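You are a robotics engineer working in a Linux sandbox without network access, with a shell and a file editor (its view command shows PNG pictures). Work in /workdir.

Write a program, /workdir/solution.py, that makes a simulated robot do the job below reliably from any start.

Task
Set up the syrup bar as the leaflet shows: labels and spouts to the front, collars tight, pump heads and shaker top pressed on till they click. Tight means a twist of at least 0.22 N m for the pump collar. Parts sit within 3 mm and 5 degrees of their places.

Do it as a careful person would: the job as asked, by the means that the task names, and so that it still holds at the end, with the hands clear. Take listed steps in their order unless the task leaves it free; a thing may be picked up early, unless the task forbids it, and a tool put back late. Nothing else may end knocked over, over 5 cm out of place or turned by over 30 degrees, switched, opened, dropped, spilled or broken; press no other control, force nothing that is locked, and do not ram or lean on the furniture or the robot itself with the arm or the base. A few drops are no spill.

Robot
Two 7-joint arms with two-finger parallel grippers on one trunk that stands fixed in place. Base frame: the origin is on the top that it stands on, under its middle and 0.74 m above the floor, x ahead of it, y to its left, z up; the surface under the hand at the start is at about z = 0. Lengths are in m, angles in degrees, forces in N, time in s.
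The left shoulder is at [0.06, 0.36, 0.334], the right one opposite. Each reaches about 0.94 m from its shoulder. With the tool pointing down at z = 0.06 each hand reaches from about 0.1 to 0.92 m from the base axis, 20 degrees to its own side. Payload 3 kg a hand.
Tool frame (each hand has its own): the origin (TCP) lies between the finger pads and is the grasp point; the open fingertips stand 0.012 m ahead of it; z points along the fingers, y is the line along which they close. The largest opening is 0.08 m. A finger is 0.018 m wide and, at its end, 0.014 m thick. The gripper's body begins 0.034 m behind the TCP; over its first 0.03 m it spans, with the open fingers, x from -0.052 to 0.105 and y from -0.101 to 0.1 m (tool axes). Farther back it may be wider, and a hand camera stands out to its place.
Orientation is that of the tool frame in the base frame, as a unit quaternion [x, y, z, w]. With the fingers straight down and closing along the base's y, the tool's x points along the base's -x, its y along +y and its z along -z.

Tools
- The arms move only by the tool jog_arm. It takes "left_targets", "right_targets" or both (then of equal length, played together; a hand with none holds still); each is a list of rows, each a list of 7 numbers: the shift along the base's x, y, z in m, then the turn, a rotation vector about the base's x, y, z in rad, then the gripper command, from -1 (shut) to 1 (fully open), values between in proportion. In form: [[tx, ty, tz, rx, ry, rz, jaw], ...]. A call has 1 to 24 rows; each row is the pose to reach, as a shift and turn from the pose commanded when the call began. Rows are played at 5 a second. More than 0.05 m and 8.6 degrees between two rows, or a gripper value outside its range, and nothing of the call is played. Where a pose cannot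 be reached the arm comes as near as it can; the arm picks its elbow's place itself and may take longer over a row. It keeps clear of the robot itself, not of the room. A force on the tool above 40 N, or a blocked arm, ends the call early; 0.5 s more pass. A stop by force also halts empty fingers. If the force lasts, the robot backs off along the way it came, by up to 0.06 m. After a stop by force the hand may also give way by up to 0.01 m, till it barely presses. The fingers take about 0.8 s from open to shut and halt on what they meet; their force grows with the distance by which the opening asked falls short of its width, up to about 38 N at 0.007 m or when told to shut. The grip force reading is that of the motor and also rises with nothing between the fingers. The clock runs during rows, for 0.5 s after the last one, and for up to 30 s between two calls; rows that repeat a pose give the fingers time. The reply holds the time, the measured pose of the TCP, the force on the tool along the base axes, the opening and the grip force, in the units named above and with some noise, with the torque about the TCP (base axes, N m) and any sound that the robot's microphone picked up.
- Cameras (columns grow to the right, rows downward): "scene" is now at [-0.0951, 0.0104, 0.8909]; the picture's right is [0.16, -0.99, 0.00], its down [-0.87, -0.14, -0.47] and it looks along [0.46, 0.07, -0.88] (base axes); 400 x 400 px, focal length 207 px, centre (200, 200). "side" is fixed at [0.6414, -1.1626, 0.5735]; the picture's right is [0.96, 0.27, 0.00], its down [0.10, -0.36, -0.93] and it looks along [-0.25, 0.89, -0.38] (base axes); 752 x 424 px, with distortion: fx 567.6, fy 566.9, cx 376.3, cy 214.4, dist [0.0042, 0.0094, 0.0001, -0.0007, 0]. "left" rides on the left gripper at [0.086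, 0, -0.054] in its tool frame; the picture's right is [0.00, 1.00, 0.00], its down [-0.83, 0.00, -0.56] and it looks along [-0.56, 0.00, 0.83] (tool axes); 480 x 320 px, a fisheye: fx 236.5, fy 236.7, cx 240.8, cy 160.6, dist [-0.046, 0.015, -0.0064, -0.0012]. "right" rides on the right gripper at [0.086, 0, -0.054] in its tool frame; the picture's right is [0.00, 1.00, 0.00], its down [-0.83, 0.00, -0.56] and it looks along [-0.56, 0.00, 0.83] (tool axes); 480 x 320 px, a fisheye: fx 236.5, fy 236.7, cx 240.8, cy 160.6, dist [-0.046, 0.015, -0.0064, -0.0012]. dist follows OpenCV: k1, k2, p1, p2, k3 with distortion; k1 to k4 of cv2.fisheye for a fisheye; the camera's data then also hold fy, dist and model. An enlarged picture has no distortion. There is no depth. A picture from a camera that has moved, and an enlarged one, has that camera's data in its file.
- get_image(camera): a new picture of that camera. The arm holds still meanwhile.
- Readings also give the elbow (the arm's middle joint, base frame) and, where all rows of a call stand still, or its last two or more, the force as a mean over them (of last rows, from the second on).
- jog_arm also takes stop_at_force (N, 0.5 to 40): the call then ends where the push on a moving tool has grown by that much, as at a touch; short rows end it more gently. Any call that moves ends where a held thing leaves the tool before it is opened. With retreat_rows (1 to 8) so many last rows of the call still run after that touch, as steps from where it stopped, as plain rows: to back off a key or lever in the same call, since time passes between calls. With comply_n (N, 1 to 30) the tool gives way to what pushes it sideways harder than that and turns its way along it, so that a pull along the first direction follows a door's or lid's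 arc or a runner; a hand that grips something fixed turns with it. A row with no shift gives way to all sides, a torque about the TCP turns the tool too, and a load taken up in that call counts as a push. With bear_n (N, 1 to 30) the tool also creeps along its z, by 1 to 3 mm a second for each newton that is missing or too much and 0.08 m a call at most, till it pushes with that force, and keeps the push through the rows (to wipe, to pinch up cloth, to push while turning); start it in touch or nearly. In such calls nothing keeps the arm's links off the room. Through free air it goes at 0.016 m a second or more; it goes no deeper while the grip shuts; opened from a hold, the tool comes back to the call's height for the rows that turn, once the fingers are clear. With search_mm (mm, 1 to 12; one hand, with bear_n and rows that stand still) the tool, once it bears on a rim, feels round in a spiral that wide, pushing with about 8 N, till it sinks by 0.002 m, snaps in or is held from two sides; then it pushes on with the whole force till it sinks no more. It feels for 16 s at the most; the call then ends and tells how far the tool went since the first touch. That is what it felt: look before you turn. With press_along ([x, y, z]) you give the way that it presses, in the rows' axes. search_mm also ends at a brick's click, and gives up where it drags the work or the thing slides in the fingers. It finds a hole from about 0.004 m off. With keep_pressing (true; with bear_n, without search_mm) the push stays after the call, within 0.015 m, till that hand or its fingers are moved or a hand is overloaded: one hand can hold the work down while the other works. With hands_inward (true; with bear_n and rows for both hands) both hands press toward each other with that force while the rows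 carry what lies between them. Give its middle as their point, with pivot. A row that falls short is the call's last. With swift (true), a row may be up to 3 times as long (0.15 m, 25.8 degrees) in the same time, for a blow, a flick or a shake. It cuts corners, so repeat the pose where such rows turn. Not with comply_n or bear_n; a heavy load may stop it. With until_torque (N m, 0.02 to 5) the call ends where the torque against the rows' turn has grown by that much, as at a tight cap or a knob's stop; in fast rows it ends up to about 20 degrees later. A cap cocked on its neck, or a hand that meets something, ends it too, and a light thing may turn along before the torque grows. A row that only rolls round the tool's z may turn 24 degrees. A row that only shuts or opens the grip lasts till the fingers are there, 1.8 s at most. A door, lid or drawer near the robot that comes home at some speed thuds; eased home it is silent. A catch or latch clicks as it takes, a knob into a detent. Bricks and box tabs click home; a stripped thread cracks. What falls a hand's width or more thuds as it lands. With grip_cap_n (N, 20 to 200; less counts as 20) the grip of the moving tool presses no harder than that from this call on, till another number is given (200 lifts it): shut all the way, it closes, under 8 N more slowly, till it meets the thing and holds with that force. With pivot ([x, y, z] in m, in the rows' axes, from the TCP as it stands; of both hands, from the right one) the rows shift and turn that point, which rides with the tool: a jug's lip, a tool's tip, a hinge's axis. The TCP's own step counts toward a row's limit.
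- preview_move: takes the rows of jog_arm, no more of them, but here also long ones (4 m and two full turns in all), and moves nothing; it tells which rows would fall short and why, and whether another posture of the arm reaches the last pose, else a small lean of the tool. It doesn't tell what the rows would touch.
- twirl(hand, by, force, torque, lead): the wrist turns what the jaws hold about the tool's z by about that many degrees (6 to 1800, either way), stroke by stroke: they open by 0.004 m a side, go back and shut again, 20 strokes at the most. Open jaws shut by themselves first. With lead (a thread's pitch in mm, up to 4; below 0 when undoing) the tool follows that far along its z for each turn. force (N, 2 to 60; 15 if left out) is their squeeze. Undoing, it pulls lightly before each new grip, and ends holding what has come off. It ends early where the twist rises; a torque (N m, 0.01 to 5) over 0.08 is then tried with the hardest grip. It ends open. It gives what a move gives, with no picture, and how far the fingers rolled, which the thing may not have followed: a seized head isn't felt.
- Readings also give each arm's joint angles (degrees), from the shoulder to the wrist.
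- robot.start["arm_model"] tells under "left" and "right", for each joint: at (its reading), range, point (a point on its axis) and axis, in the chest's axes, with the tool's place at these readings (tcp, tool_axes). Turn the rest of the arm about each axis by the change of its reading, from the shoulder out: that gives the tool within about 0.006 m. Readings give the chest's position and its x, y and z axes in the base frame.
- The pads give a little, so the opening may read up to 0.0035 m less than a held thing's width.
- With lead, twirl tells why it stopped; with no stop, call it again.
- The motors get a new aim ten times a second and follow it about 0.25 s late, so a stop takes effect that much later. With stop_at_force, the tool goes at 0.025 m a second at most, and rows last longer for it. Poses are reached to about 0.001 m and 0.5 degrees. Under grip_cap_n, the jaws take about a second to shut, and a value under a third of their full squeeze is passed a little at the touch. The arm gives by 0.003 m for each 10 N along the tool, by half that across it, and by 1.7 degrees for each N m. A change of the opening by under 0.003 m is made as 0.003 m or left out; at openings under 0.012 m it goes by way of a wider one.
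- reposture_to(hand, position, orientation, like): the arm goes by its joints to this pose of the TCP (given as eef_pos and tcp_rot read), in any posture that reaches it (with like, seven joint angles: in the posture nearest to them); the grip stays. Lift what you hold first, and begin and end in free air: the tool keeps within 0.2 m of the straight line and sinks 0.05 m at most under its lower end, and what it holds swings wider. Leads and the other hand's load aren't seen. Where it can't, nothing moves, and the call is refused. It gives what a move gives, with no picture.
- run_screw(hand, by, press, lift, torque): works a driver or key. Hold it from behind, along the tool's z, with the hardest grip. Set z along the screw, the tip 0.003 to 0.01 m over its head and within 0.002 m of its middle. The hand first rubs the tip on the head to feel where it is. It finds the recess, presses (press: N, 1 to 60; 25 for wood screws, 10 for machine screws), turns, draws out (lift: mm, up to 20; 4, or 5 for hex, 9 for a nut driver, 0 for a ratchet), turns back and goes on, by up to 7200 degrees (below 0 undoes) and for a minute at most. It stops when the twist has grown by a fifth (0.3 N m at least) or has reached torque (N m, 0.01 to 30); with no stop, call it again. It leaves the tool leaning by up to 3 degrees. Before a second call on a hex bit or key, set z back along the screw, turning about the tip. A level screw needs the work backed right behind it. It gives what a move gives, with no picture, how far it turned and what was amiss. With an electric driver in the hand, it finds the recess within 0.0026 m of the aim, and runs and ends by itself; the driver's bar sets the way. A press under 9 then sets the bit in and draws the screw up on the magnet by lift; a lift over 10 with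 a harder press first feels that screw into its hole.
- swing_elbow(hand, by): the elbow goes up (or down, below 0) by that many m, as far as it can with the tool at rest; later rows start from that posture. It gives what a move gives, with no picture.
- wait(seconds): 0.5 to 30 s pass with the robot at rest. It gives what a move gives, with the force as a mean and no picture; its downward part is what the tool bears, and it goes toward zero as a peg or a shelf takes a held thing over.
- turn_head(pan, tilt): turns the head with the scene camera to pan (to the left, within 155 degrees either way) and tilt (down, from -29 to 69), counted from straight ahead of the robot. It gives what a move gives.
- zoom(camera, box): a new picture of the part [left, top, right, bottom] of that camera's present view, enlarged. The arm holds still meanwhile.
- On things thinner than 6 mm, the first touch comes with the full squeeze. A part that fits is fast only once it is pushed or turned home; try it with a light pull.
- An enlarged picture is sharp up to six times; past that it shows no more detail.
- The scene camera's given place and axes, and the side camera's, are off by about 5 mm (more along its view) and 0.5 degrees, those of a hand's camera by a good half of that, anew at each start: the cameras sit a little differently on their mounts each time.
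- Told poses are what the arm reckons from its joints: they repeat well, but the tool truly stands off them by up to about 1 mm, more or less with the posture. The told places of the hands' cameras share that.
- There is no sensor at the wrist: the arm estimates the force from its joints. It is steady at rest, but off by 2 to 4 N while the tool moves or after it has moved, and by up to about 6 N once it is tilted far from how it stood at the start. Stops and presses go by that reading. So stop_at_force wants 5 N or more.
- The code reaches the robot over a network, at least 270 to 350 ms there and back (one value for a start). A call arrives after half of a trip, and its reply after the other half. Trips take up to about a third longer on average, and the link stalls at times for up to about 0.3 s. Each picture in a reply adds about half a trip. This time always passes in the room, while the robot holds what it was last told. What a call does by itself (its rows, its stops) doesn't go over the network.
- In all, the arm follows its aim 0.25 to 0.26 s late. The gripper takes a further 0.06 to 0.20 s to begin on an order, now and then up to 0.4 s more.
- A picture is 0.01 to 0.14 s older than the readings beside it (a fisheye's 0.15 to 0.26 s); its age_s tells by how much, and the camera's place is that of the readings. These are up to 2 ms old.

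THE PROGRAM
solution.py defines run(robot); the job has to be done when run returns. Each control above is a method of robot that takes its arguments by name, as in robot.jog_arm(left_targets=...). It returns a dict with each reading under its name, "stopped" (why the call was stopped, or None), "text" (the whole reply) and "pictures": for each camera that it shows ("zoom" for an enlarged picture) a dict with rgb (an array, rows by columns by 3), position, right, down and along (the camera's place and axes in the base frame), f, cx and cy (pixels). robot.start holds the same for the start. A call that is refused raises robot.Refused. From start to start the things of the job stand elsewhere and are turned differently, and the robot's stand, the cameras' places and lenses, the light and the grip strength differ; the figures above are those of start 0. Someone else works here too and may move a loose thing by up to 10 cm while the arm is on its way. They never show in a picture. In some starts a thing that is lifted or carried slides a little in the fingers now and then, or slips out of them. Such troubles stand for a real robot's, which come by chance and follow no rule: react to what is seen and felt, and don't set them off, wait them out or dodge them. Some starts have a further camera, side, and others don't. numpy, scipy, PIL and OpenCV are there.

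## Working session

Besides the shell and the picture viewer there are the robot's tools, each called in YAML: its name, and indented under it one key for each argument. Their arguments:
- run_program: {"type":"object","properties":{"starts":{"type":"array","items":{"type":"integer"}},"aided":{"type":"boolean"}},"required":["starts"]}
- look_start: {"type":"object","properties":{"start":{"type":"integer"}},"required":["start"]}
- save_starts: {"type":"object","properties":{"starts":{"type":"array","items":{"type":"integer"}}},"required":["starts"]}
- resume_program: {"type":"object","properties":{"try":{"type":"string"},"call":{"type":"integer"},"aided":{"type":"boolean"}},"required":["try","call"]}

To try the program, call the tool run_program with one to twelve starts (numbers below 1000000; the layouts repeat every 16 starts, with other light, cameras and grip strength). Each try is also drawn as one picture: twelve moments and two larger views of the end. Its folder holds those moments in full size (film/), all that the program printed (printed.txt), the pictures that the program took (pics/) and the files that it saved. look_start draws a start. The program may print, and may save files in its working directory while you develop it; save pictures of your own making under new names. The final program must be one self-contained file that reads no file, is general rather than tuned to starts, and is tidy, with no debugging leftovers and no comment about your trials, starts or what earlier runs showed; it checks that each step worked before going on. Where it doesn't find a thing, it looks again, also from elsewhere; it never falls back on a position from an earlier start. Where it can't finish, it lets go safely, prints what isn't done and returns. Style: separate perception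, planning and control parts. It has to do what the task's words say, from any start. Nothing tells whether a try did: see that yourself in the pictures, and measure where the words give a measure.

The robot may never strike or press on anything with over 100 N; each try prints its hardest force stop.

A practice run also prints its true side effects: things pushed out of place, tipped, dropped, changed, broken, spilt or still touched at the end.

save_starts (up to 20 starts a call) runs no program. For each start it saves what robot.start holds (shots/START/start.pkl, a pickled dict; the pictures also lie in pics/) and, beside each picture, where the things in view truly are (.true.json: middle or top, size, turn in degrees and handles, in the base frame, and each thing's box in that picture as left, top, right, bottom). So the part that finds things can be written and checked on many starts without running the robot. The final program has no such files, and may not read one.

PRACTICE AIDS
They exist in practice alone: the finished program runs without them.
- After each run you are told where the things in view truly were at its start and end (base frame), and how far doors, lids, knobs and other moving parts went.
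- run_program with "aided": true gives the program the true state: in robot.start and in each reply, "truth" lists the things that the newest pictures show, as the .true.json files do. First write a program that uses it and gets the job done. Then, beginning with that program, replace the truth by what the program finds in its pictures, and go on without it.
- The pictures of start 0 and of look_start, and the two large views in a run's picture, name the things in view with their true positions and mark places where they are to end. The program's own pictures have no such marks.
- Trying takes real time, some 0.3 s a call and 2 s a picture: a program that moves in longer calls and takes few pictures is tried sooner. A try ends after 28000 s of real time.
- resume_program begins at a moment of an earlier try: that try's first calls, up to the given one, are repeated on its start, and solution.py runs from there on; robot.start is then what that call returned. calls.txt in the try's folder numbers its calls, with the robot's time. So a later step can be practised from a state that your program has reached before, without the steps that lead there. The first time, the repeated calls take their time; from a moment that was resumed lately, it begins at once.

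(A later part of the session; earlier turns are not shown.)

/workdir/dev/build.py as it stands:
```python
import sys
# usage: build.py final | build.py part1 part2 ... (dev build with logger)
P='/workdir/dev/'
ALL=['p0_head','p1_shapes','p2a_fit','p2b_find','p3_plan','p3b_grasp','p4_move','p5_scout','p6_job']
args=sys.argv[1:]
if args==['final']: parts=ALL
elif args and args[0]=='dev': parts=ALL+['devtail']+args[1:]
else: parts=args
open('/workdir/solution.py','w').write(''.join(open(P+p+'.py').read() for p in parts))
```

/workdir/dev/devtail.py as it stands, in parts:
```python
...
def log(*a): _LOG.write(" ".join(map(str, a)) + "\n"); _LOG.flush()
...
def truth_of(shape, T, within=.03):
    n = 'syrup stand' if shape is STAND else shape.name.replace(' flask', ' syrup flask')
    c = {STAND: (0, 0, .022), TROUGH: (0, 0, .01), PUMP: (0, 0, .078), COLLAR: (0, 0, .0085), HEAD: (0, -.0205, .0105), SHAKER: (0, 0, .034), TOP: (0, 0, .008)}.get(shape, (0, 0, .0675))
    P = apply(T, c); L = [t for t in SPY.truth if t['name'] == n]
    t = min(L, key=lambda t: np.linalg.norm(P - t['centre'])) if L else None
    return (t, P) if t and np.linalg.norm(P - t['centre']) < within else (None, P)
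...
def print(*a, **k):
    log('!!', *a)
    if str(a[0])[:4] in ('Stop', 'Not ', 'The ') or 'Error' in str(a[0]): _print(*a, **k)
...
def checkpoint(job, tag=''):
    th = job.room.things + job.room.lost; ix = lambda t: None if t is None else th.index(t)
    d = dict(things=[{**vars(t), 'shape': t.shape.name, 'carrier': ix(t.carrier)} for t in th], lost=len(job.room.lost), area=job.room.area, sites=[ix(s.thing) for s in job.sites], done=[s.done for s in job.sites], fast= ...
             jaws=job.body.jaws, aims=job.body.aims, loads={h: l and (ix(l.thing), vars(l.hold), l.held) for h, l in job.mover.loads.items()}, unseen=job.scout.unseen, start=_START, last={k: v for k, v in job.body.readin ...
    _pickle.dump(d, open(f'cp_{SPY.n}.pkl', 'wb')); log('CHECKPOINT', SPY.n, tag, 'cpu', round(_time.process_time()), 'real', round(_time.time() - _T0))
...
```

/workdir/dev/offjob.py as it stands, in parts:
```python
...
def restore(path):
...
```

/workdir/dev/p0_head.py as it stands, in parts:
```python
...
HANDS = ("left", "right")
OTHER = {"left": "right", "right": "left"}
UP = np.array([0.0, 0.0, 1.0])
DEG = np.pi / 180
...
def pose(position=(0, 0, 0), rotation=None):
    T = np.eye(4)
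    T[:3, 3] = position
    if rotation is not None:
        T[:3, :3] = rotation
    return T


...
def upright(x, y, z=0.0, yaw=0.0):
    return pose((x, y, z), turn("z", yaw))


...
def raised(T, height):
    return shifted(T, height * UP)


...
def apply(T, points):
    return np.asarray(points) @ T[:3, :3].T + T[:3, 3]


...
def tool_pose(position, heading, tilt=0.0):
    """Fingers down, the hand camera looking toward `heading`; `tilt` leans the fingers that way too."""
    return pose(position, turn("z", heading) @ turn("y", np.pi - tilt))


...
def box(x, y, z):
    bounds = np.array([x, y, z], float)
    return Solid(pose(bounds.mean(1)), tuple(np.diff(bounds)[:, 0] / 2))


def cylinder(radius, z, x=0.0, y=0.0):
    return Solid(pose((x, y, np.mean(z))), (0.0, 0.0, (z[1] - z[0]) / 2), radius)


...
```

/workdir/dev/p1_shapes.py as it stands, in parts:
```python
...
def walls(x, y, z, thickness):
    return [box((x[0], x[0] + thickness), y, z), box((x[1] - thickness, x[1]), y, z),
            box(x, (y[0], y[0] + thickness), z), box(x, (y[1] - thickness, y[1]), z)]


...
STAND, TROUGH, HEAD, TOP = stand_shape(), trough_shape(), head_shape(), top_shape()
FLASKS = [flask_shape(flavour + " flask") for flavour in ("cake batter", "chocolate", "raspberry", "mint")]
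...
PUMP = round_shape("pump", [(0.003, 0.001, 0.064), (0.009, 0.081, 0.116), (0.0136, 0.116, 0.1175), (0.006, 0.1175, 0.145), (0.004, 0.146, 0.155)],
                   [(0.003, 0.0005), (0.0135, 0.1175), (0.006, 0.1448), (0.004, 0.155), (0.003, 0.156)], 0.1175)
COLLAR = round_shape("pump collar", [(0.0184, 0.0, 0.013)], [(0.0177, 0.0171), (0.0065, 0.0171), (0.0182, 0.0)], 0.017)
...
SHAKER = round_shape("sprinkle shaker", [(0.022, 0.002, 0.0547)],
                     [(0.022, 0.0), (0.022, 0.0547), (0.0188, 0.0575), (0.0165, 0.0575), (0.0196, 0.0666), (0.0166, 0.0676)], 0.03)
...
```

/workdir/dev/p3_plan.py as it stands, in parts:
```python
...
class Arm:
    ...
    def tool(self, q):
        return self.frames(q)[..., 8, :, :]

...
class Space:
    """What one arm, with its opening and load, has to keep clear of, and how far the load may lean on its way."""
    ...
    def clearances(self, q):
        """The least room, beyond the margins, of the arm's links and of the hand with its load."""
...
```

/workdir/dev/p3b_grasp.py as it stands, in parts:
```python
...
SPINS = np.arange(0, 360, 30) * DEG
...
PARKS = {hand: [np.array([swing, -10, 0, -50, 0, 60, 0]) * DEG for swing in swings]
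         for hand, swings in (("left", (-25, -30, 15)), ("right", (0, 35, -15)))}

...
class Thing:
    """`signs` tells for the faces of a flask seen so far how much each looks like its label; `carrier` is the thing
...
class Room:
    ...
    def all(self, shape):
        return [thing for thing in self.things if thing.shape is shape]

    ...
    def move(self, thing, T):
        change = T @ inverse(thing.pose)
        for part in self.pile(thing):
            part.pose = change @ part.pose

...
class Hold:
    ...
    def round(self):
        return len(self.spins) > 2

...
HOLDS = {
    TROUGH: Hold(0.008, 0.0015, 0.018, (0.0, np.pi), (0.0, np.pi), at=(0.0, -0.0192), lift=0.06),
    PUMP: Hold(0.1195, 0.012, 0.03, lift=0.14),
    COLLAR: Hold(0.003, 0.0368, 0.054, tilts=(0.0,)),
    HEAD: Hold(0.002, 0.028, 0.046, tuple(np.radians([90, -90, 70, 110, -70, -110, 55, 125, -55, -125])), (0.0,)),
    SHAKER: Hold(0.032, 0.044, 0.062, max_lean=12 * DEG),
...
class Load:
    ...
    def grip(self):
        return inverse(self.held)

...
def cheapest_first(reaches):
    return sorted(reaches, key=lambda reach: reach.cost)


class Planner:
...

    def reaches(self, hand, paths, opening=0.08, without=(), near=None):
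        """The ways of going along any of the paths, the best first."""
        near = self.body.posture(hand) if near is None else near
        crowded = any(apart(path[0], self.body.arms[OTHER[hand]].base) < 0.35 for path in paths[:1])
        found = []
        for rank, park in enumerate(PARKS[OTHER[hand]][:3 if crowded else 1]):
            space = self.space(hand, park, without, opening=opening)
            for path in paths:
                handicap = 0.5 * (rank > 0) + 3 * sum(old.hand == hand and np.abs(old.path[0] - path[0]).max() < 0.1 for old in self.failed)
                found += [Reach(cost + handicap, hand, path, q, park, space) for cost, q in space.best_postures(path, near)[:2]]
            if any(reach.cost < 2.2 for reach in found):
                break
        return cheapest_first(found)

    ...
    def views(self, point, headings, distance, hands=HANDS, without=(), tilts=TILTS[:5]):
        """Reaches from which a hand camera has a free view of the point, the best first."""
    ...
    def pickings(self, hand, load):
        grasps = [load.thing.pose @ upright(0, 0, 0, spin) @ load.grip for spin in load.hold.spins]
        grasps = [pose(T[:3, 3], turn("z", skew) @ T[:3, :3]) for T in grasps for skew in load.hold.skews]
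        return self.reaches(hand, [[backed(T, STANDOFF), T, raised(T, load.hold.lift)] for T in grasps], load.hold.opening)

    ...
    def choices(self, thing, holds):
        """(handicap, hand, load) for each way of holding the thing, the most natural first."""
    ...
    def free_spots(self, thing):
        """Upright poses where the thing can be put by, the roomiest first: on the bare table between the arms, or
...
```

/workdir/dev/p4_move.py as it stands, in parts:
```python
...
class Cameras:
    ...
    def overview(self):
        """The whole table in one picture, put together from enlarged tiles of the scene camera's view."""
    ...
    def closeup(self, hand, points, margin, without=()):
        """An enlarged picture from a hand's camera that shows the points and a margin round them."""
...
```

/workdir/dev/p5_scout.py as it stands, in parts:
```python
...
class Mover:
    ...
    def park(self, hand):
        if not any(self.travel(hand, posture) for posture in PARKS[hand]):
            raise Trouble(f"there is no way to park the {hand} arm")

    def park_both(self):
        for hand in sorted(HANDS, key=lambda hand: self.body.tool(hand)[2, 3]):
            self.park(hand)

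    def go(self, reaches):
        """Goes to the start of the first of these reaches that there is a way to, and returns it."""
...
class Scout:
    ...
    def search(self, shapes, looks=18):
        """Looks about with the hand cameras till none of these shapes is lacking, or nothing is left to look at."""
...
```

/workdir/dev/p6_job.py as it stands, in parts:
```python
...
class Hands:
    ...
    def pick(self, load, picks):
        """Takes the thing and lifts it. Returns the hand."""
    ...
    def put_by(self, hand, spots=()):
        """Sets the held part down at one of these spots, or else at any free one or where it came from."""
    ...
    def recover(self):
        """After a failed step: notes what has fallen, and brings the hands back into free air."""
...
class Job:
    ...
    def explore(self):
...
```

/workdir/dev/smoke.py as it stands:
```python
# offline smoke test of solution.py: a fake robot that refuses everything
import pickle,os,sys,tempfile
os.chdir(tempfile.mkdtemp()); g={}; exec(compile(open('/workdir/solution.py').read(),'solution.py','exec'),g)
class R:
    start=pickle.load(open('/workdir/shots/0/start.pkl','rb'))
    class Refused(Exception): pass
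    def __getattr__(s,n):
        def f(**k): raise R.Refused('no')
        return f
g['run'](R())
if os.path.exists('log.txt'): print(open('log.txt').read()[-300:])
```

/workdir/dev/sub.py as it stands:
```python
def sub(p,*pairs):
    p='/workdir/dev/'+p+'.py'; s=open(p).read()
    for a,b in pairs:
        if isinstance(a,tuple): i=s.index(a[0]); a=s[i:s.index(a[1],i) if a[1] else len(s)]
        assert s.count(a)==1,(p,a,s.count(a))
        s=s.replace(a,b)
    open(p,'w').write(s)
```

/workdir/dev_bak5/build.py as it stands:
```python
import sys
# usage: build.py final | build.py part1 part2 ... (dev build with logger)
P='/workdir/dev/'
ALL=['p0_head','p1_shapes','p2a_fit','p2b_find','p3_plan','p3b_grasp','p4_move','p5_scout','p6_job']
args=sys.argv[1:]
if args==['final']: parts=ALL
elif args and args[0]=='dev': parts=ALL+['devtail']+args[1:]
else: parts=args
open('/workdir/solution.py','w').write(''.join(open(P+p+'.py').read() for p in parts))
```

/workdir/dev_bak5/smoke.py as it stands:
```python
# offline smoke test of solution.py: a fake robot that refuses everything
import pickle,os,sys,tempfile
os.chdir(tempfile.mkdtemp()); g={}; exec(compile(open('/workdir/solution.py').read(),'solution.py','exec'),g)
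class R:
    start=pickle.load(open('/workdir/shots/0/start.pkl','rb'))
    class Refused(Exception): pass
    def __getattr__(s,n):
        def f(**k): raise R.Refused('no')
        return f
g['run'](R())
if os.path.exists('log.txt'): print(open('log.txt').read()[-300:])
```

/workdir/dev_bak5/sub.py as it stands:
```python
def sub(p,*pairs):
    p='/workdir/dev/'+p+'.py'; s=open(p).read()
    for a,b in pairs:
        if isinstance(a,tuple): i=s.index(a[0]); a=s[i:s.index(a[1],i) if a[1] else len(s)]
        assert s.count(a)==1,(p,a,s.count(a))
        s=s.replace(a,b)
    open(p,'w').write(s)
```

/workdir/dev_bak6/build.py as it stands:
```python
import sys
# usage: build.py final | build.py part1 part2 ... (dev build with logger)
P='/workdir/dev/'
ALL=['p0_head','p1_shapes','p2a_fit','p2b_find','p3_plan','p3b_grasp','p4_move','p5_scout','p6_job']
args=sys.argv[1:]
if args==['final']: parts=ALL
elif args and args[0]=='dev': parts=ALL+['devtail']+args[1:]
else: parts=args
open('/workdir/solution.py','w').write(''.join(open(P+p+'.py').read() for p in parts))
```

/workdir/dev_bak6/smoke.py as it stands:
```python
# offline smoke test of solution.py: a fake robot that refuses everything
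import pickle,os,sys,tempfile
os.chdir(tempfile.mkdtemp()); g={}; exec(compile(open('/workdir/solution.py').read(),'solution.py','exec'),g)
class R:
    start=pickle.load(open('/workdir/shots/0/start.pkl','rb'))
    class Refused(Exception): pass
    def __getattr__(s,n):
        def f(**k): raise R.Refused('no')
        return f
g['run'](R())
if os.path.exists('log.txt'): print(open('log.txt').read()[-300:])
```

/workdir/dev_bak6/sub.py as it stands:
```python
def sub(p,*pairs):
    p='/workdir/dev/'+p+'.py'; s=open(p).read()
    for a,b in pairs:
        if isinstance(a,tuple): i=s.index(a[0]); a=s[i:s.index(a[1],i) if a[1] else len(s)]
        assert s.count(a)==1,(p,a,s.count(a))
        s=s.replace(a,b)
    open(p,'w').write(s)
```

```bash
cd /workdir && sed -n 1,62p dev/p3_plan.py; sed -n 86,129p dev/p0_head.py; cat dev/offjob.py | head -40; cat dev/show.py dev/ov.py
```

```text
# ======================================================================================================
# Planning, part 1: kinematics, clearance, postures and ways
# ======================================================================================================

# Modified Denavit-Hartenberg rows (a, d, cos alpha, sin alpha) of the arm, and the tool on its last link.
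LINKS = [(0, 0.333, 1, 0), (0, 0, 0, -1), (0, 0.316, 0, 1), (0.0825, 0, 0, 1), (-0.0825, 0.384, 0, -1),
         (0, 0, 0, 1), (0.088, 0, 0, 1)]
TOOL_ON_WRIST = pose((0, 0, 0.207), turn("z", np.pi))
EASY_POSTURE = np.array([0, 0, 0, -120, 0, 120, 0]) * DEG
STRETCHED = -42 * DEG
JOINT_WEIGHTS = np.array([1.0, 1.5, 1.0, 1.5, 1.0, 1.0, 0.4])

# Balls (link, x, y, z, radius) that cover the right arm; link 8 is the tool. The first ones stay round the shoulder.
SHOULDER_BALLS = 8
ARM_BALLS = np.array([
    (0, 0, 0, 0.05, 0.085), (0, -0.08, 0, 0.04, 0.08),
    (1, 0, -0.065, 0, 0.064), (1, 0, -0.03, -0.05, 0.062), (1, 0, 0, -0.12, 0.06), (1, 0, 0, -0.19, 0.06),
    (2, 0, 0, 0.065, 0.064), (2, 0, -0.05, 0.03, 0.062), (2, 0, -0.12, 0, 0.06), (2, 0, -0.18, 0, 0.06),
    (3, 0, 0, -0.09, 0.06), (3, 0.035, 0.02, -0.045, 0.058), (3, 0.0825, 0.055, 0, 0.057),
    (4, 0, 0, 0.055, 0.057), (4, -0.045, 0.04, 0.025, 0.058), (4, -0.0825, 0.09, 0, 0.06),
    (5, 0, 0, -0.23, 0.06), (5, 0, 0.03, -0.18, 0.055), (5, 0, 0.07, -0.13, 0.04), (5, 0, 0.085, -0.07, 0.042),
    (5, 0, 0.075, 0, 0.056),
    (6, 0, 0, -0.005, 0.056), (6, 0.088, 0.035, 0, 0.05), (6, 0.088, -0.015, 0, 0.05),
    (7, 0, 0, 0.07, 0.048), (8, 0, -0.058, -0.122, 0.032), (8, 0, 0.058, -0.122, 0.032)])
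HAND_BALLS = np.array(
    [(8, 0, y, z, 0.025) for y in np.linspace(-0.079, 0.079, 7) for z in (-0.057, -0.078)]
    + [(8, -0.036, y, z, 0.017) for y in (-0.02, 0, 0.02) for z in (-0.056, -0.08)]
    + [(8, 0.088, 0, -0.056, 0.021), (8, 0.06, 0, -0.075, 0.014), (8, 0.035, 0, -0.09, 0.016)])
FINGER_BALLS = np.array([(8, 0, 0.007, 0.003, 0.01), (8, 0, 0.01, -0.011, 0.011), (8, 0, 0.013, -0.026, 0.013)])
ARM_MARGIN, HAND_MARGIN, POST_MARGIN, JOINT_MARGIN = 0.008, 0.002, 0.01, 4 * DEG
WIDE_BERTH, NARROW_BERTH = 0.035, 0.015

HEAD_POST = [cylinder(0.058, (0, 0.09)), box((-0.115, 0.075), (-0.03, 0.03), (0.085, 0.12)),
             Solid(pose((-0.095, 0, 0.39), turn("y", -17.5 * DEG)), (0, 0, 0.3), 0.028),
             Solid(pose((-0.15, 0, 0.8), turn("y", 10 * DEG)), (0, 0, 0.18), 0.07)]


def link_pose(i, angle):
    a, d, ca, sa = LINKS[i]
    c, s = np.cos(angle), np.sin(angle)
    T = np.zeros(np.shape(angle) + (4, 4))
    T[..., 0, 0], T[..., 0, 1], T[..., 0, 3] = c, -s, a
    T[..., 1, 0], T[..., 1, 1], T[..., 1, 2], T[..., 1, 3] = s * ca, c * ca, -sa, -d * sa
    T[..., 2, 0], T[..., 2, 1], T[..., 2, 2], T[..., 2, 3] = s * sa, c * sa, ca, d * ca
    T[..., 3, 3] = 1
    return T


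class Arm:
    """Kinematics of one arm; the left one is the mirror image of the right. Postures are rows of seven angles in the
    convention of LINKS."""

    def __init__(self, hand, model):
        side = -1 if hand == "left" else 1
        self.hand = hand
        self.sign = np.array([side, 1, side, -1, side, -1, side])
        self.mirror = np.array([(1, side, 1)] + [(1, side, 1), (1, 1, side)] * 3 + [(1, side, 1), (1, 1, 1)])
        self.zero = np.array([0, 0, 0, 0, 0, np.pi, 0])
        self.base = pose((*model["point"][0][:2], 0.001))
        self.low, self.high = np.sort(self.from_readings(np.array(model["range"]).T), axis=0)
def apart(A, B):
    return np.linalg.norm(A[:2, 3] - B[:2, 3])


def tool_pose(position, heading, tilt=0.0):
    """Fingers down, the hand camera looking toward `heading`; `tilt` leans the fingers that way too."""
    return pose(position, turn("z", heading) @ turn("y", np.pi - tilt))


@dataclass
class Solid:
    """A box, or with `radius` a box rounded in plan (an upright cylinder if it has no width)."""
    frame: np.ndarray
    half: tuple
    radius: float = 0.0

    def moved(self, T):
        return Solid(T @ self.frame, self.half, self.radius)


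def box(x, y, z):
    bounds = np.array([x, y, z], float)
    return Solid(pose(bounds.mean(1)), tuple(np.diff(bounds)[:, 0] / 2))


def cylinder(radius, z, x=0.0, y=0.0):
    return Solid(pose((x, y, np.mean(z))), (0.0, 0.0, (z[1] - z[0]) / 2), radius)


def moved(solids, T):
    return [solid.moved(T) for solid in solids]


def distances(solids, points):
    """Signed distances from points (..., 3) to each solid: (..., len(solids))."""
    frames = np.array([s.frame for s in solids], np.float32)
    axes = frames[:, :3, :3].transpose(1, 2, 0).reshape(3, -1)
    origins = np.einsum("sij,si->js", frames[:, :3, :3], frames[:, :3, 3])
    flat = np.asarray(points, np.float32).reshape(-1, 3)
    d = np.abs((flat @ axes).reshape(len(flat), 3, -1) - origins) - np.array([s.half for s in solids], np.float32).T
    plan = (np.hypot(np.maximum(d[:, 0], 0), np.maximum(d[:, 1], 0)) + np.minimum(np.maximum(d[:, 0], d[:, 1]), 0)
            - np.array([s.radius for s in solids], np.float32))
    out = np.hypot(np.maximum(plan, 0), np.maximum(d[:, 2], 0)) + np.minimum(np.maximum(plan, d[:, 2]), 0)
    return out.reshape(np.shape(points)[:-1] + (len(solids),))
# offline job from a checkpoint
import pickle,time,sys
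def log(*a): print(*a)
exec(''.join(open('/workdir/dev/'+p+'.py').read() for p in ['p0_head','p1_shapes','p2a_fit','p2b_find','p3_plan','p3b_grasp','p4_move','p5_scout','p6_job']))
np.set_printoptions(precision=3,suppress=True,linewidth=200)
_SHAPES = {s.name: s for s in [STAND, TROUGH, HEAD, TOP, RACK, LEAFLET, PUMP, COLLAR, SHAKER] + FLASKS}
def restore(path):
    d = pickle.load(open(path, 'rb'))
    class R: start=d['start']
    job = Job(R); job.body.readings = dict(d['last']); job.body.jaws = d['jaws']; job.body.aims = d['aims']; job.room.area = d['area']; job.scout.cameras.mounts = d['mounts']; job.scout.unseen = d['unseen']
    for t in d['things']:
        job.room.things.append(Thing(_SHAPES[t['shape']], t['pose'])); vars(job.room.things[-1]).update({k: v for k, v in t.items() if k != 'shape'})
    th = job.room.things; job.sites = leaflet_steps(job.room.all(STAND)[0])
    for t in th: t.carrier = None if t.carrier is None else th[t.carrier]
    k = len(th) - d['lost']; job.room.things, job.room.lost = th[:k], th[k:]
    for s, i in zip(job.sites, d['sites']): s.thing = None if i is None else th[i]
    job.mover.loads.update({h: l and Load(th[l[0]], Hold(**l[1]), l[2]) for h, l in d['loads'].items()})
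    return job
def setq(job,hand,q):
    b=job.body; a=b.arms[hand]; T=a.tool(q)
    b.readings={**b.readings,hand+'_joint angles':a.to_readings(q),hand+'_eef_pos':T[:3,3],hand+'_tcp_rot':Rotation.from_matrix(T[:3,:3]).as_quat()}
    b.aims[hand]=T
import sys; sys.path.insert(0,'/workdir/dev')
from lib import *
# show.py RUN n n n ... : pictures taken at these call numbers
P={p['n']:p for p in run_pics(sys.argv[1])}
save('a.png',grid([label(bright(P[int(n)]['rgb']),n) for n in sys.argv[2:]],3 if len(sys.argv)!=6 else 2))
# ov.py RUN:n[:kind] ... overlays of logged fits (green = fit, red = before)
exec(open('/workdir/dev/fitlib.py').read())
ims=[]
for a in sys.argv[1:]:
    run,n,*k=a.split(':')
    f=fits(run,lambda f:f['n']==int(n) and (not k or f['kind']==k[0]))[0]; p=f['pic']; S=f['S']
    if f.get('looks'): S=COLLARED_PUMP
    uv=Outline(S,f['fit'],p,True).uv; lo,hi=uv.min(0),uv.max(0); c=(lo+hi)/2; r=max((hi-lo).max()*.62,60); k=250/r
    M=np.array([[k,0,250-k*c[0]],[0,k,250-k*c[1]]]); im=cv2.warpAffine(bright(p.rgb),M,(500,500),flags=cv2.INTER_CUBIC)
    for T,col in ((f['T'],(255,0,0)),(f['fit'],(0,255,0))):
        for u in Outline(S,T,p).uv: cv2.circle(im,tuple(((u*k+M[:,2])*4).astype(int)),3,col,-1,shift=2)
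    ims.append(label(im,a[4:]+' %.2f'%f['support']))
save('a.png',grid(ims,3))
```

```bash
cd /workdir && python3 - <<'E'
exec(open('/workdir/dev/sub.py').read())
sub('p3b_grasp',('''(("left", (-25, -30, 15)), ("right", (0, 35, -15)))''','''(("left", (-25, -30, 15, 0)), ("right", (0, 35, -15)))'''),
('''    def reaches(self, hand, paths, opening=0.08''','''    def parks(self, hand):
        """The postures high above the table in which an arm can rest clear of the walls."""
        space = self.space(hand, PARKS[OTHER[hand]][0])
        return [q for q in PARKS[hand] if min(space.clearances(q)) > 0.005] or PARKS[hand][:1]

    def reaches(self, hand, paths, opening=0.08'''),
("enumerate(PARKS[OTHER[hand]][:3 if crowded else 1]):","enumerate(self.parks(OTHER[hand])[:3] if crowded else PARKS[OTHER[hand]][:1]):"))
sub('p5_scout',("for posture in PARKS[hand]):","for posture in self.planner.parks(hand)):"))
E
cat > /tmp/t.py <<'E'
exec(open('/workdir/dev/offjob.py').read())
import glob
for r in ('113','114','99'):
    job=restore(min(glob.glob(f'/workdir/runs/029_start{r}/cp_*.pkl'),key=lambda p:int(p.split('_')[-1][:-4])))
    print(job.room.area[1,1])
    for h in HANDS:
        sp=job.planner.space(h,PARKS[OTHER[h]][0]); print(h,[np.round(sp.clearances(q),3).tolist() for q in PARKS[h]])
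# tilt range against the table
sp=Space(job.body.arms['left'],[box((-1,2),(-2,2),(-1,0))],job.body.arms['right'],PARKS['right'][0],opening=.05)
tb=sp.table[sp.table[:,0]==8]; m=sp.margins[sp.table[:,0]==8]
for t in (-90,-75,-65,-60,-55,-50,-45,0,15,27,30,35,40):
    T=tool_pose((0,0,0),0,t*DEG); print(t, round(float((tb[:,4]+m-apply(T,tb[:,1:4])[:,2]).max()),4),end='; ')
E
OMP_NUM_THREADS=1 python3 /tmp/t.py
```

```text
0.5080000000000013
left [[0.044, 0.191], [0.049, 0.219], [0.013, -0.044], [0.028, 0.042]]
right [[0.193, 0.219], [0.193, 0.169], [0.193, 0.219]]
0.8120000000000016
left [[0.193, 0.219], [0.193, 0.219], [0.193, 0.219], [0.193, 0.219]]
right [[0.193, 0.219], [0.193, 0.169], [0.193, 0.219]]
0.5120000000000013
left [[0.048, 0.195], [0.053, 0.219], [0.017, -0.04], [0.032, 0.046]]
right [[0.193, 0.219], [0.193, 0.169], [0.193, 0.219]]
-90 0.055; -75 0.0393; -65 0.028; -60 0.0222; -55 0.0164; -50 0.0119; -45 0.0121; 0 0.013; 15 0.0129; 27 0.0131; 30 0.0185; 35 0.0276; 40 0.0367; 
```

```bash
cd /workdir && cat > dev/x10.py <<'E'

def experiment(robot):
    job = Job(robot); job.explore(); room, planner, hands, body, scout, mover = job.room, job.planner, job.hands, job.body, job.scout, job.mover
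    checkpoint(job)
    k = int(abs(room.all(STAND)[0].pose[1, 3]) * 1000) % 4
    todo = [(TOP, -45, 90, .13), (COLLAR, -45, 90, .13), (HEAD, -45, 90, .13), (COLLAR, 27, -60, .032), (HEAD, 27, -60, .035), (HEAD, 0, 0, .13), (COLLAR, 0, -20, .12),
            (SHAKER, 0, -80, .05), (PUMP, 0, -80, .06), (FLASKS[k], 0, -72, .07)]
    if k % 2: todo[0] = (TOP, 27, -60, .036)
    for shape, t0, t1, h in todo:
        try:
            log('==', shape.name, t0, t1, h)
            hold = replace(HOLDS[shape], tilts=(t0 * DEG,), max_lean=np.pi)
            options = []
            for thing in room.all(shape):
                if thing.placed: continue
                listed = any(np.linalg.norm(np.subtract(c, thing.pose[:3, 3])[:2]) < .03 for c in SPY.known.get(shape.name, []))
                for _, hand, load in planner.choices(thing, [hold])[:8]:
                    picks = planner.pickings(hand, load)
                    if picks: options.append((picks[0].cost - 3 * listed, load, picks))
            if not options: log('no grip'); continue
            _, load, picks = min(options, key=lambda o: o[0]); thing = load.thing
            spots = planner.free_spots(Thing(FLASKS[0], thing.pose))
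            hand = hands.pick(load, picks)
            space = mover.space(hand); reaches = []
            for spot in spots[:8]:
                paths = [[tool_pose(spot[:3, 3] + h * UP, hd, t1 * DEG)] for hd in SPINS]
                reaches += [r for r in planner.reaches(hand, paths, hold.opening, [thing]) if min(space.clearances(r.posture)) > 0]
                if len(reaches) > 3: break
            reach = mover.go(cheapest_first(reaches))
            point = (body.tool(hand) @ hands.loads[hand].held)[:3, 3] * [1, 1, 0]; point = (point + body.tool(hand)[:3, 3] * [1, 1, 0]) / 2
            body.grip(hand, 0.08); hands.loads[hand] = None; thing.placed = True; thing.pose = upright(*point[:2]); thing.carrier = None
            body.move(hand, raised(body.aims[hand], .12))
            room.things.remove(thing); room.unknown_height = .06
            hand = mover.go(planner.views(point, SPINS, .3)).hand
            scout.cameras.closeup(hand, point[None], .14); log('WIDE', SPY.n, shape.name, point)
            name = shape.name.replace(' flask', ' syrup flask')
            known = [t.pose[:2, 3] for t in room.things if t.shape is shape]
            L = [t for t in SPY.truth if t['name'] == name and np.linalg.norm(t['centre'][:2] - point[:2]) < .2 and all(np.linalg.norm(t['centre'][:2] - c) > .03 for c in known)]
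            if L:
                t = min(L, key=lambda t: np.linalg.norm(t['centre'][:2] - point[:2])); point = np.array(t['centre']); log('STATE', t)
            h0 = np.arctan2(*(-body.tool(hand)[1::-1, 0]))
            for dh in (90, 180):
                with suppress(NoWay):
                    hand = mover.go(planner.views(point, h0 + np.radians([dh, -dh, dh - 30, 30 - dh]), .22)).hand
                    scout.cameras.closeup(hand, point[None], (.1 if shape in FLASKS + [PUMP] else .055) if L else .08); log('CLOSE', SPY.n, shape.name, point)
            thing.pose = upright(*point[:2]); room.things.append(thing); room.unknown_height = 0
            if shape in FLASKS + [PUMP]: room.things.append(Thing(replace(PUMP, name='x', bulk=[cylinder(.08, (0, .05))], opaque=[]), thing.pose))
        except Trouble as e:
            log('!! failed', e); room.unknown_height = 0
            with suppress(Trouble):
                hands.recover()
                for hand in filter(hands.loads.get, HANDS): hands.put_by(hand)
    room.unknown_height = .06; mover.park_both(); scout.cameras.overview()
E
python3 dev/build.py dev x10 && python3 dev/smoke.py | tail -3
```

```text
REAL 0 cpu 1
```

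run_program:
  starts: [112,114,117,127,120,121]
  aided: true

```text
start 112: the program ran to its end; ended at 526 s after 273 calls; force stops 0; side effects: none; picture: runs/030_start112/film.png
truly, at the start (base frame, m): syrup stand middle [0.432, 0.036, 0.022], turned -90.0 degrees; drip trough middle [0.323, 0.049, 0.01], turned -90.0 degrees; cake batter syrup flask middle [0.605, 0.294, 0.068], turned 87.0 degrees; pump middle [0.488, -0.254, 0.084], turned -92.0 degrees; chocolate syrup flask middle [0.335, 0.304, 0.068], turned 155.0 degrees; pump middle [0.486, -0.306, 0.084], turned -92.0 degrees; raspberry syrup flask middle [0.313, 0.541, 0.068], turned 54.0 degrees; pump middle [0.485, -0.358, 0.084], turned -92.0 degrees; mint syrup flask middle [0.101, 0.201, 0.068], turned -18.0 degrees; pump middle [0.483, -0.41, 0.084], turned -92.0 degrees; sprinkle shaker middle [0.418, 0.443, 0.034], turned -180.0 degrees; pump collar middle [0.208, -0.178, 0.009], turned -122.0 degrees; pump head middle [0.353, -0.217, 0.011], turned -10.0 degrees; pump collar middle [0.258, -0.303, 0.009], turned -68.0 degrees; pump head middle [0.384, -0.378, 0.011], turned 140.0 degrees; pump collar middle [0.179, -0.299, 0.009], turned -75.0 degrees
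truly, at the end (base frame, m): syrup stand middle [0.432, 0.036, 0.022], turned -90.0 degrees; drip trough middle [0.323, 0.049, 0.01], turned -90.0 degrees; cake batter syrup flask middle [0.605, 0.294, 0.068], turned 87.0 degrees; pump middle [0.164, -0.181, 0.01], turned -33.0 degrees; chocolate syrup flask middle [0.335, 0.304, 0.068], turned 155.0 degrees; pump middle [0.486, -0.306, 0.084], turned -92.0 degrees; raspberry syrup flask middle [0.313, 0.541, 0.068], turned 54.0 degrees; pump middle [0.485, -0.358, 0.084], turned -92.0 degrees; mint syrup flask middle [0.101, 0.201, 0.068], turned -18.0 degrees; pump middle [0.483, -0.41, 0.084], turned -92.0 degrees; sprinkle shaker middle [0.277, -0.186, 0.022], turned 27.0 degrees; pump collar middle [0.204, -0.025, 0.009], turned -119.0 degrees; pump head middle [0.497, 0.351, 0.01], turned 153.0 degrees; pump collar middle [0.366, -0.292, 0.018], turned 59.0 degrees; pump head middle [0.384, -0.378, 0.011], turned 140.0 degrees; pump collar middle [0.179, -0.299, 0.009], turned -75.0 degrees

start 114: the program ran to its end; ended at 530 s after 285 calls; force stops 1, the hardest at 40 N; side effects: none; picture: runs/030_start114/film.png
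truly, at the start (base frame, m): syrup stand middle [0.397, 0.147, 0.022], turned -90.0 degrees; drip trough middle [0.231, 0.184, 0.01], turned -83.0 degrees; cake batter syrup flask middle [0.55, 0.5, 0.068], turned 56.0 degrees; pump middle [0.496, -0.153, 0.084], turned -100.0 degrees; chocolate syrup flask middle [0.218, 0.638, 0.068], turned -21.0 degrees; pump middle [0.487, -0.204, 0.084], turned -100.0 degrees; raspberry syrup flask middle [0.457, 0.556, 0.068], turned 134.0 degrees; pump middle [0.479, -0.255, 0.084], turned -100.0 degrees; mint syrup flask middle [0.384, 0.417, 0.068], turned 37.0 degrees; pump middle [0.47, -0.307, 0.084], turned -100.0 degrees; sprinkle shaker middle [0.335, 0.574, 0.034], turned -115.0 degrees; pump collar middle [0.198, -0.012, 0.009], turned -179.0 degrees; pump head middle [0.364, -0.109, 0.011], turned 97.0 degrees; pump collar middle [0.185, -0.143, 0.009], turned -108.0 degrees; pump head middle [0.366, -0.196, 0.011], turned -7.0 degrees; pump collar middle [0.26, -0.16, 0.009], turned -89.0 degrees
truly, at the end (base frame, m): syrup stand middle [0.397, 0.147, 0.022], turned -90.0 degrees; drip trough middle [0.231, 0.184, 0.01], turned -83.0 degrees; cake batter syrup flask middle [0.55, 0.5, 0.068], turned 56.0 degrees; pump middle [0.46, -0.076, 0.01], turned 124.0 degrees; chocolate syrup flask middle [0.218, 0.638, 0.068], turned -21.0 degrees; pump middle [0.487, -0.204, 0.084], turned -100.0 degrees; raspberry syrup flask middle [0.457, 0.556, 0.068], turned 134.0 degrees; pump middle [0.479, -0.255, 0.084], turned -100.0 degrees; mint syrup flask middle [0.384, 0.417, 0.068], turned 37.0 degrees; pump middle [0.47, -0.307, 0.084], turned -100.0 degrees; sprinkle shaker middle [0.18, -0.091, 0.034],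 turned 155.0 degrees; pump collar middle [0.325, -0.16, 0.009], turned 176.0 degrees; pump head middle [0.231, -0.18, 0.01], turned -92.0 degrees; pump collar middle [0.285, -0.143, 0.009], turned -8.0 degrees; pump head middle [0.067, -0.042, 0.01], turned -19.0 degrees; pump collar middle [0.278, -0.042, 0.009], turned -106.0 degrees

start 117: the program ran to its end; ended at 503 s after 257 calls; force stops 0; side effects: none; picture: runs/030_start117/film.png
truly, at the start (base frame, m): syrup stand middle [0.38, -0.05, 0.022], turned -89.0 degrees; drip trough middle [0.508, 0.027, 0.01], turned -99.0 degrees; cake batter syrup flask middle [0.436, 0.244, 0.068], turned -175.0 degrees; pump middle [0.482, -0.354, 0.084], turned -105.0 degrees; chocolate syrup flask middle [0.506, 0.471, 0.068], turned 173.0 degrees; pump middle [0.468, -0.405, 0.084], turned -105.0 degrees; raspberry syrup flask middle [0.498, 0.348, 0.068], turned -135.0 degrees; pump middle [0.455, -0.455, 0.084], turned -105.0 degrees; mint syrup flask middle [0.208, 0.011, 0.068], turned 123.0 degrees; pump middle [0.442, -0.505, 0.084], turned -105.0 degrees; sprinkle shaker middle [0.23, 0.412, 0.034], turned -48.0 degrees; pump collar middle [0.168, -0.248, 0.009], turned 109.0 degrees; pump head middle [0.328, -0.306, 0.011], turned -11.0 degrees; pump collar middle [0.227, -0.219, 0.009], turned -91.0 degrees; pump head middle [0.349, -0.401, 0.011], turned -20.0 degrees; pump collar middle [0.232, -0.449, 0.009], turned -94.0 degrees
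truly, at the end (base frame, m): syrup stand middle [0.38, -0.05, 0.022], turned -89.0 degrees; drip trough middle [0.508, 0.027, 0.01], turned -99.0 degrees; cake batter syrup flask middle [0.436, 0.244, 0.068], turned -175.0 degrees; pump middle [0.483, -0.355, 0.084], turned -105.0 degrees; chocolate syrup flask middle [0.506, 0.471, 0.068], turned 173.0 degrees; pump middle [0.469, -0.404, 0.084], turned -105.0 degrees; raspberry syrup flask middle [0.498, 0.348, 0.068], turned -135.0 degrees; pump middle [0.455, -0.455, 0.084], turned -105.0 degrees; mint syrup flask middle [0.208, 0.011, 0.068], turned 123.0 degrees; pump middle [0.442, -0.505, 0.084], turned -105.0 degrees; sprinkle shaker middle [0.23, 0.412, 0.034], turned -48.0 degrees; pump collar middle [0.211, 0.111, 0.019], turned -30.0 degrees; pump head middle [0.556, -0.477, 0.01], turned -23.0 degrees; pump collar middle [0.253, -0.137, 0.009], turned 99.0 degrees; pump head middle [0.349, -0.401, 0.011], turned -20.0 degrees; pump collar middle [0.232, -0.449, 0.009], turned -94.0 degrees

start 127: the program ran to its end; ended at 621 s after 317 calls; force stops 0; side effects: none; picture: runs/030_start127/film.png
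truly, at the start (base frame, m): syrup stand middle [0.407, 0.092, 0.022], turned -82.0 degrees; drip trough middle [0.275, 0.081, 0.01], turned -93.0 degrees; cake batter syrup flask middle [0.62, 0.497, 0.068], turned 163.0 degrees; pump middle [0.528, -0.222, 0.084], turned -87.0 degrees; chocolate syrup flask middle [0.145, 0.198, 0.068], turned 92.0 degrees; pump middle [0.53, -0.273, 0.084], turned -87.0 degrees; raspberry syrup flask middle [0.354, 0.567, 0.068], turned -9.0 degrees; pump middle [0.532, -0.325, 0.084], turned -87.0 degrees; mint syrup flask middle [0.461, 0.391, 0.068], turned 84.0 degrees; pump middle [0.535, -0.377, 0.084], turned -87.0 degrees; sprinkle shaker middle [0.341, 0.388, 0.034], turned -135.0 degrees; pump collar middle [0.245, -0.128, 0.009], turned -78.0 degrees; pump head middle [0.345, -0.184, 0.011], turned 6.0 degrees; pump collar middle [0.247, -0.202, 0.009], turned -101.0 degrees; pump head middle [0.435, -0.285, 0.011], turned -47.0 degrees; pump collar middle [0.185, -0.278, 0.009], turned -93.0 degrees
truly, at the end (base frame, m): syrup stand middle [0.407, 0.092, 0.022], turned -82.0 degrees; drip trough middle [0.275, 0.081, 0.01], turned -93.0 degrees; cake batter syrup flask middle [0.62, 0.497, 0.068], turned 163.0 degrees; pump middle [0.528, -0.222, 0.084], turned -87.0 degrees; chocolate syrup flask middle [0.145, 0.198, 0.068], turned 92.0 degrees; pump middle [0.416, 0.49, 0.01], turned -12.0 degrees; raspberry syrup flask middle [0.354, 0.567, 0.068], turned -9.0 degrees; pump middle [0.532, -0.325, 0.084], turned -87.0 degrees; mint syrup flask middle [0.248, -0.155, 0.025], turned -150.0 degrees; pump middle [0.535, -0.377, 0.084], turned -87.0 degrees; sprinkle shaker middle [0.324, -0.306, 0.022],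 turned -179.0 degrees; pump collar middle [0.208, 0.08, 0.009], turned 42.0 degrees; pump head middle [0.202, -0.048, 0.011], turned 134.0 degrees; pump collar middle [0.378, -0.208, 0.019], turned -90.0 degrees; pump head middle [0.275, -0.189, 0.01], turned 39.0 degrees; pump collar middle [0.185, -0.278, 0.009], turned -93.0 degrees

start 120: the program ran to its end; ended at 521 s after 264 calls; force stops 0; side effects: none; picture: runs/030_start120/film.png
truly, at the start (base frame, m): syrup stand middle [0.414, 0.186, 0.022], turned -88.0 degrees; drip trough middle [0.205, 0.177, 0.01], turned 53.0 degrees; cake batter syrup flask middle [0.176, 0.468, 0.068], turned -122.0 degrees; pump middle [0.433, -0.099, 0.084], turned -93.0 degrees; chocolate syrup flask middle [0.356, 0.484, 0.068], turned -156.0 degrees; pump middle [0.431, -0.151, 0.084], turned -93.0 degrees; raspberry syrup flask middle [0.63, 0.452, 0.068], turned 32.0 degrees; pump middle [0.428, -0.203, 0.084], turned -93.0 degrees; mint syrup flask middle [0.528, 0.452, 0.068], turned 110.0 degrees; pump middle [0.426, -0.255, 0.084], turned -93.0 degrees; sprinkle shaker middle [0.375, 0.628, 0.034], turned -87.0 degrees; pump collar middle [0.151, -0.005, 0.009], turned -55.0 degrees; pump head middle [0.347, -0.102, 0.011], turned 13.0 degrees; pump collar middle [0.185, -0.084, 0.009], turned -36.0 degrees; pump head middle [0.345, -0.194, 0.011], turned -9.0 degrees; pump collar middle [0.137, -0.208, 0.009], turned -126.0 degrees
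truly, at the end (base frame, m): syrup stand middle [0.414, 0.186, 0.022], turned -88.0 degrees; drip trough middle [0.205, 0.177, 0.01], turned 53.0 degrees; cake batter syrup flask middle [0.176, 0.468, 0.068], turned -122.0 degrees; pump middle [0.39, 0.629, 0.01], turned 93.0 degrees; chocolate syrup flask middle [0.356, 0.484, 0.068], turned -156.0 degrees; pump middle [0.431, -0.151, 0.084], turned -93.0 degrees; raspberry syrup flask middle [0.63, 0.452, 0.068], turned 32.0 degrees; pump middle [0.428, -0.203, 0.084], turned -93.0 degrees; mint syrup flask middle [0.162, 0.589, 0.025], turned 118.0 degrees; pump middle [0.426, -0.255, 0.084], turned -93.0 degrees; sprinkle shaker middle [0.183, -0.048, 0.022], turned -153.0 degrees; pump collar middle [0.271, 0.025, 0.009], turned -62.0 degrees; pump head middle [0.287, -0.135, 0.01], turned -16.0 degrees; pump collar middle [0.594, -0.134, 0.019], turned -11.0 degrees; pump head middle [0.345, -0.194, 0.011], turned -9.0 degrees; pump collar middle [0.277, 0.147, 0.019], turned 0.0 degrees

start 121: the program ran to its end; ended at 456 s after 239 calls; force stops 0; side effects: none; picture: runs/030_start121/film.png
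truly, at the start (base frame, m): syrup stand middle [0.422, -0.047, 0.022], turned -95.0 degrees; drip trough middle [0.189, 0.004, 0.01], turned -136.0 degrees; cake batter syrup flask middle [0.187, 0.348, 0.068], turned -8.0 degrees; pump middle [0.48, -0.364, 0.084], turned -116.0 degrees; chocolate syrup flask middle [0.507, 0.201, 0.068], turned 85.0 degrees; pump middle [0.458, -0.41, 0.084], turned -116.0 degrees; raspberry syrup flask middle [0.485, 0.35, 0.068], turned 156.0 degrees; pump middle [0.435, -0.457, 0.084], turned -116.0 degrees; mint syrup flask middle [0.395, 0.287, 0.068], turned 138.0 degrees; pump middle [0.413, -0.504, 0.084], turned -116.0 degrees; sprinkle shaker middle [0.379, 0.421, 0.034], turned 52.0 degrees; pump collar middle [0.145, -0.218, 0.009], turned 96.0 degrees; pump head middle [0.333, -0.298, 0.011], turned 4.0 degrees; pump collar middle [0.192, -0.291, 0.009], turned -72.0 degrees; pump head middle [0.336, -0.402, 0.011], turned 2.0 degrees; pump collar middle [0.234, -0.404, 0.009], turned -103.0 degrees
truly, at the end (base frame, m): syrup stand middle [0.422, -0.047, 0.022], turned -95.0 degrees; drip trough middle [0.189, 0.004, 0.01], turned -136.0 degrees; cake batter syrup flask middle [0.187, 0.348, 0.068], turned -8.0 degrees; pump middle [0.48, -0.364, 0.084], turned -116.0 degrees; chocolate syrup flask middle [0.507, 0.201, 0.068], turned 85.0 degrees; pump middle [0.458, -0.41, 0.084], turned -116.0 degrees; raspberry syrup flask middle [0.485, 0.35, 0.068], turned 156.0 degrees; pump middle [0.435, -0.457, 0.084], turned -116.0 degrees; mint syrup flask middle [0.395, 0.287, 0.068], turned 138.0 degrees; pump middle [0.413, -0.504, 0.084], turned -116.0 degrees; sprinkle shaker middle [0.379, 0.421, 0.034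], turned 52.0 degrees; pump collar middle [0.18, -0.119, 0.019], turned -152.0 degrees; pump head middle [0.333, -0.298, 0.011], turned 3.0 degrees; pump collar middle [0.298, -0.155, 0.009], turned 83.0 degrees; pump head middle [0.264, -0.272, 0.01], turned 116.0 degrees; pump collar middle [0.234, -0.404, 0.009], turned -103.0 degrees
```

```bash
cd /workdir; for r in runs/030_*; do echo "--- $r"; grep -E '^==|^!!|^STATE|^WIDE|^CLOSE|no grip|Error' $r/log.txt | python3 -c "
import sys,re
out=[]
for l in sys.stdin:
    l=l.strip()
    if l.startswith('=='): out.append('\n'+l[3:])
    elif l.startswith('STATE'):
        m=re.search(r\"'centre': (\[.*?\])\",l); t=re.search(r\"'tilt': ([-\d.]+)\",l); out.append(f'tilt {t and t.group(1)} {m and m.group(1)}')
    elif l.startswith(('WIDE','CLOSE')): out.append(l.split()[0][0]+l.split()[1])
    else: out.append(l[:90])
print(' '.join(out))
"; done
```

```text
--- runs/030_start112

shaker top 27 -60 0.036 W102 C107 C110 
pump collar -45 90 0.13 W134 tilt 180 [0.204, -0.025, 0.009] C136 C141 
pump head -45 90 0.13 W168 tilt 90 [0.497, 0.351, 0.01] C170 C172 
pump collar 27 -60 0.032 W190 tilt 90 [0.366, -0.292, 0.018] C193 C197 
pump head 27 -60 0.035 !! failed the pump head is not where it was 
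pump head 0 0 0.13 no grip 
pump collar 0 -20 0.12 no grip 
sprinkle shaker 0 -80 0.05 W226 tilt 89 [0.277, -0.186, 0.022] C228 C230 
pump 0 -80 0.06 W250 tilt 85 [0.164, -0.181, 0.01] C252 C256 
mint flask 0 -72 0.07 no grip
--- runs/030_start114

shaker top 27 -60 0.036 W73 C75 C78 
pump collar -45 90 0.13 W104 tilt 180 [0.278, -0.042, 0.009] C106 C111 
pump head -45 90 0.13 W129 tilt 90 [0.23, -0.18, 0.01] C131 C134 
pump collar 27 -60 0.032 W157 tilt 180 [0.292, -0.145, 0.009] C159 C161 
pump head 27 -60 0.035 !! failed there is no way to get there 
pump head 0 0 0.13 W191 tilt 90 [0.067, -0.042, 0.01] C194 C197 
pump collar 0 -20 0.12 W214 tilt 180 [0.325, -0.16, 0.009] C216 C219 
sprinkle shaker 0 -80 0.05 !! failed the arm stopped on its way: stopped (left hand): the force on the tool passed it 
pump 0 -80 0.06 W259 tilt 85 [0.46, -0.076, 0.01] C261 C266 
chocolate flask 0 -72 0.07 no grip
--- runs/030_start117

shaker top 27 -60 0.036 W61 C63 C66 
pump collar -45 90 0.13 W96 tilt 180 [0.253, -0.137, 0.009] C98 C100 
pump head -45 90 0.13 W129 C132 C135 
pump collar 27 -60 0.032 W157 tilt 90 [0.211, 0.111, 0.019] C160 C163 
pump head 27 -60 0.035 W187 tilt 90 [0.556, -0.477, 0.01] C191 C195 
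pump head 0 0 0.13 W214 C217 C222 
pump collar 0 -20 0.12 no grip 
sprinkle shaker 0 -80 0.05 no grip 
pump 0 -80 0.06 !! failed there is no way to get there 
chocolate flask 0 -72 0.07 no grip
--- runs/030_start120

shaker top 27 -60 0.036 W69 C72 C75 
pump collar -45 90 0.13 W105 tilt 180 [0.271, 0.025, 0.009] C107 C109 
pump head -45 90 0.13 W125 tilt 90 [0.287, -0.135, 0.01] C127 C129 
pump collar 27 -60 0.032 W149 tilt 90 [0.277, 0.147, 0.019] C151 C153 
pump head 27 -60 0.035 no grip 
pump head 0 0 0.13 no grip 
pump collar 0 -20 0.12 W172 tilt 90 [0.594, -0.134, 0.019] C176 C181 
sprinkle shaker 0 -80 0.05 W199 tilt 89 [0.183, -0.048, 0.022] C201 C203 
pump 0 -80 0.06 W219 tilt 85 [0.39, 0.629, 0.01] C221 C223 
mint flask 0 -72 0.07 W245 tilt 90 [0.162, 0.589, 0.025] C248 C251
--- runs/030_start121

shaker top 27 -60 0.036 W53 C55 C57 
pump collar -45 90 0.13 W75 tilt 180 [0.298, -0.155, 0.009] C77 C79 
pump head -45 90 0.13 W96 tilt 90 [0.264, -0.272, 0.01] C98 C102 
pump collar 27 -60 0.032 W124 tilt 90 [0.18, -0.119, 0.019] C126 C128 
pump head 27 -60 0.035 W146 C149 C152 
pump head 0 0 0.13 !! failed there is no way to get there 
pump collar 0 -20 0.12 !! failed there is no way to get there 
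sprinkle shaker 0 -80 0.05 !! failed there is no way to get there 
pump 0 -80 0.06 !! failed there is no way to get there 
mint flask 0 -72 0.07 !! failed there is no way to get there
--- runs/030_start127

shaker top 27 -60 0.036 W86 C89 C91 
pump collar -45 90 0.13 W117 tilt 180 [0.208, 0.08, 0.009] C119 C121 
pump head -45 90 0.13 W146 tilt 0 [0.202, -0.048, 0.011] C148 C150 
pump collar 27 -60 0.032 W167 tilt 90 [0.378, -0.208, 0.019] C169 C172 
pump head 27 -60 0.035 W193 tilt 90 [0.258, -0.203, 0.01] C195 C197 
pump head 0 0 0.13 no grip 
pump collar 0 -20 0.12 W212 C214 C217 
sprinkle shaker 0 -80 0.05 W243 tilt 90 [0.324, -0.306, 0.022] C245 C247 
pump 0 -80 0.06 W269 tilt 85 [0.416, 0.49, 0.01] C272 C275 
mint flask 0 -72 0.07 W293 tilt 90 [0.248, -0.155, 0.025] C296 C298
```

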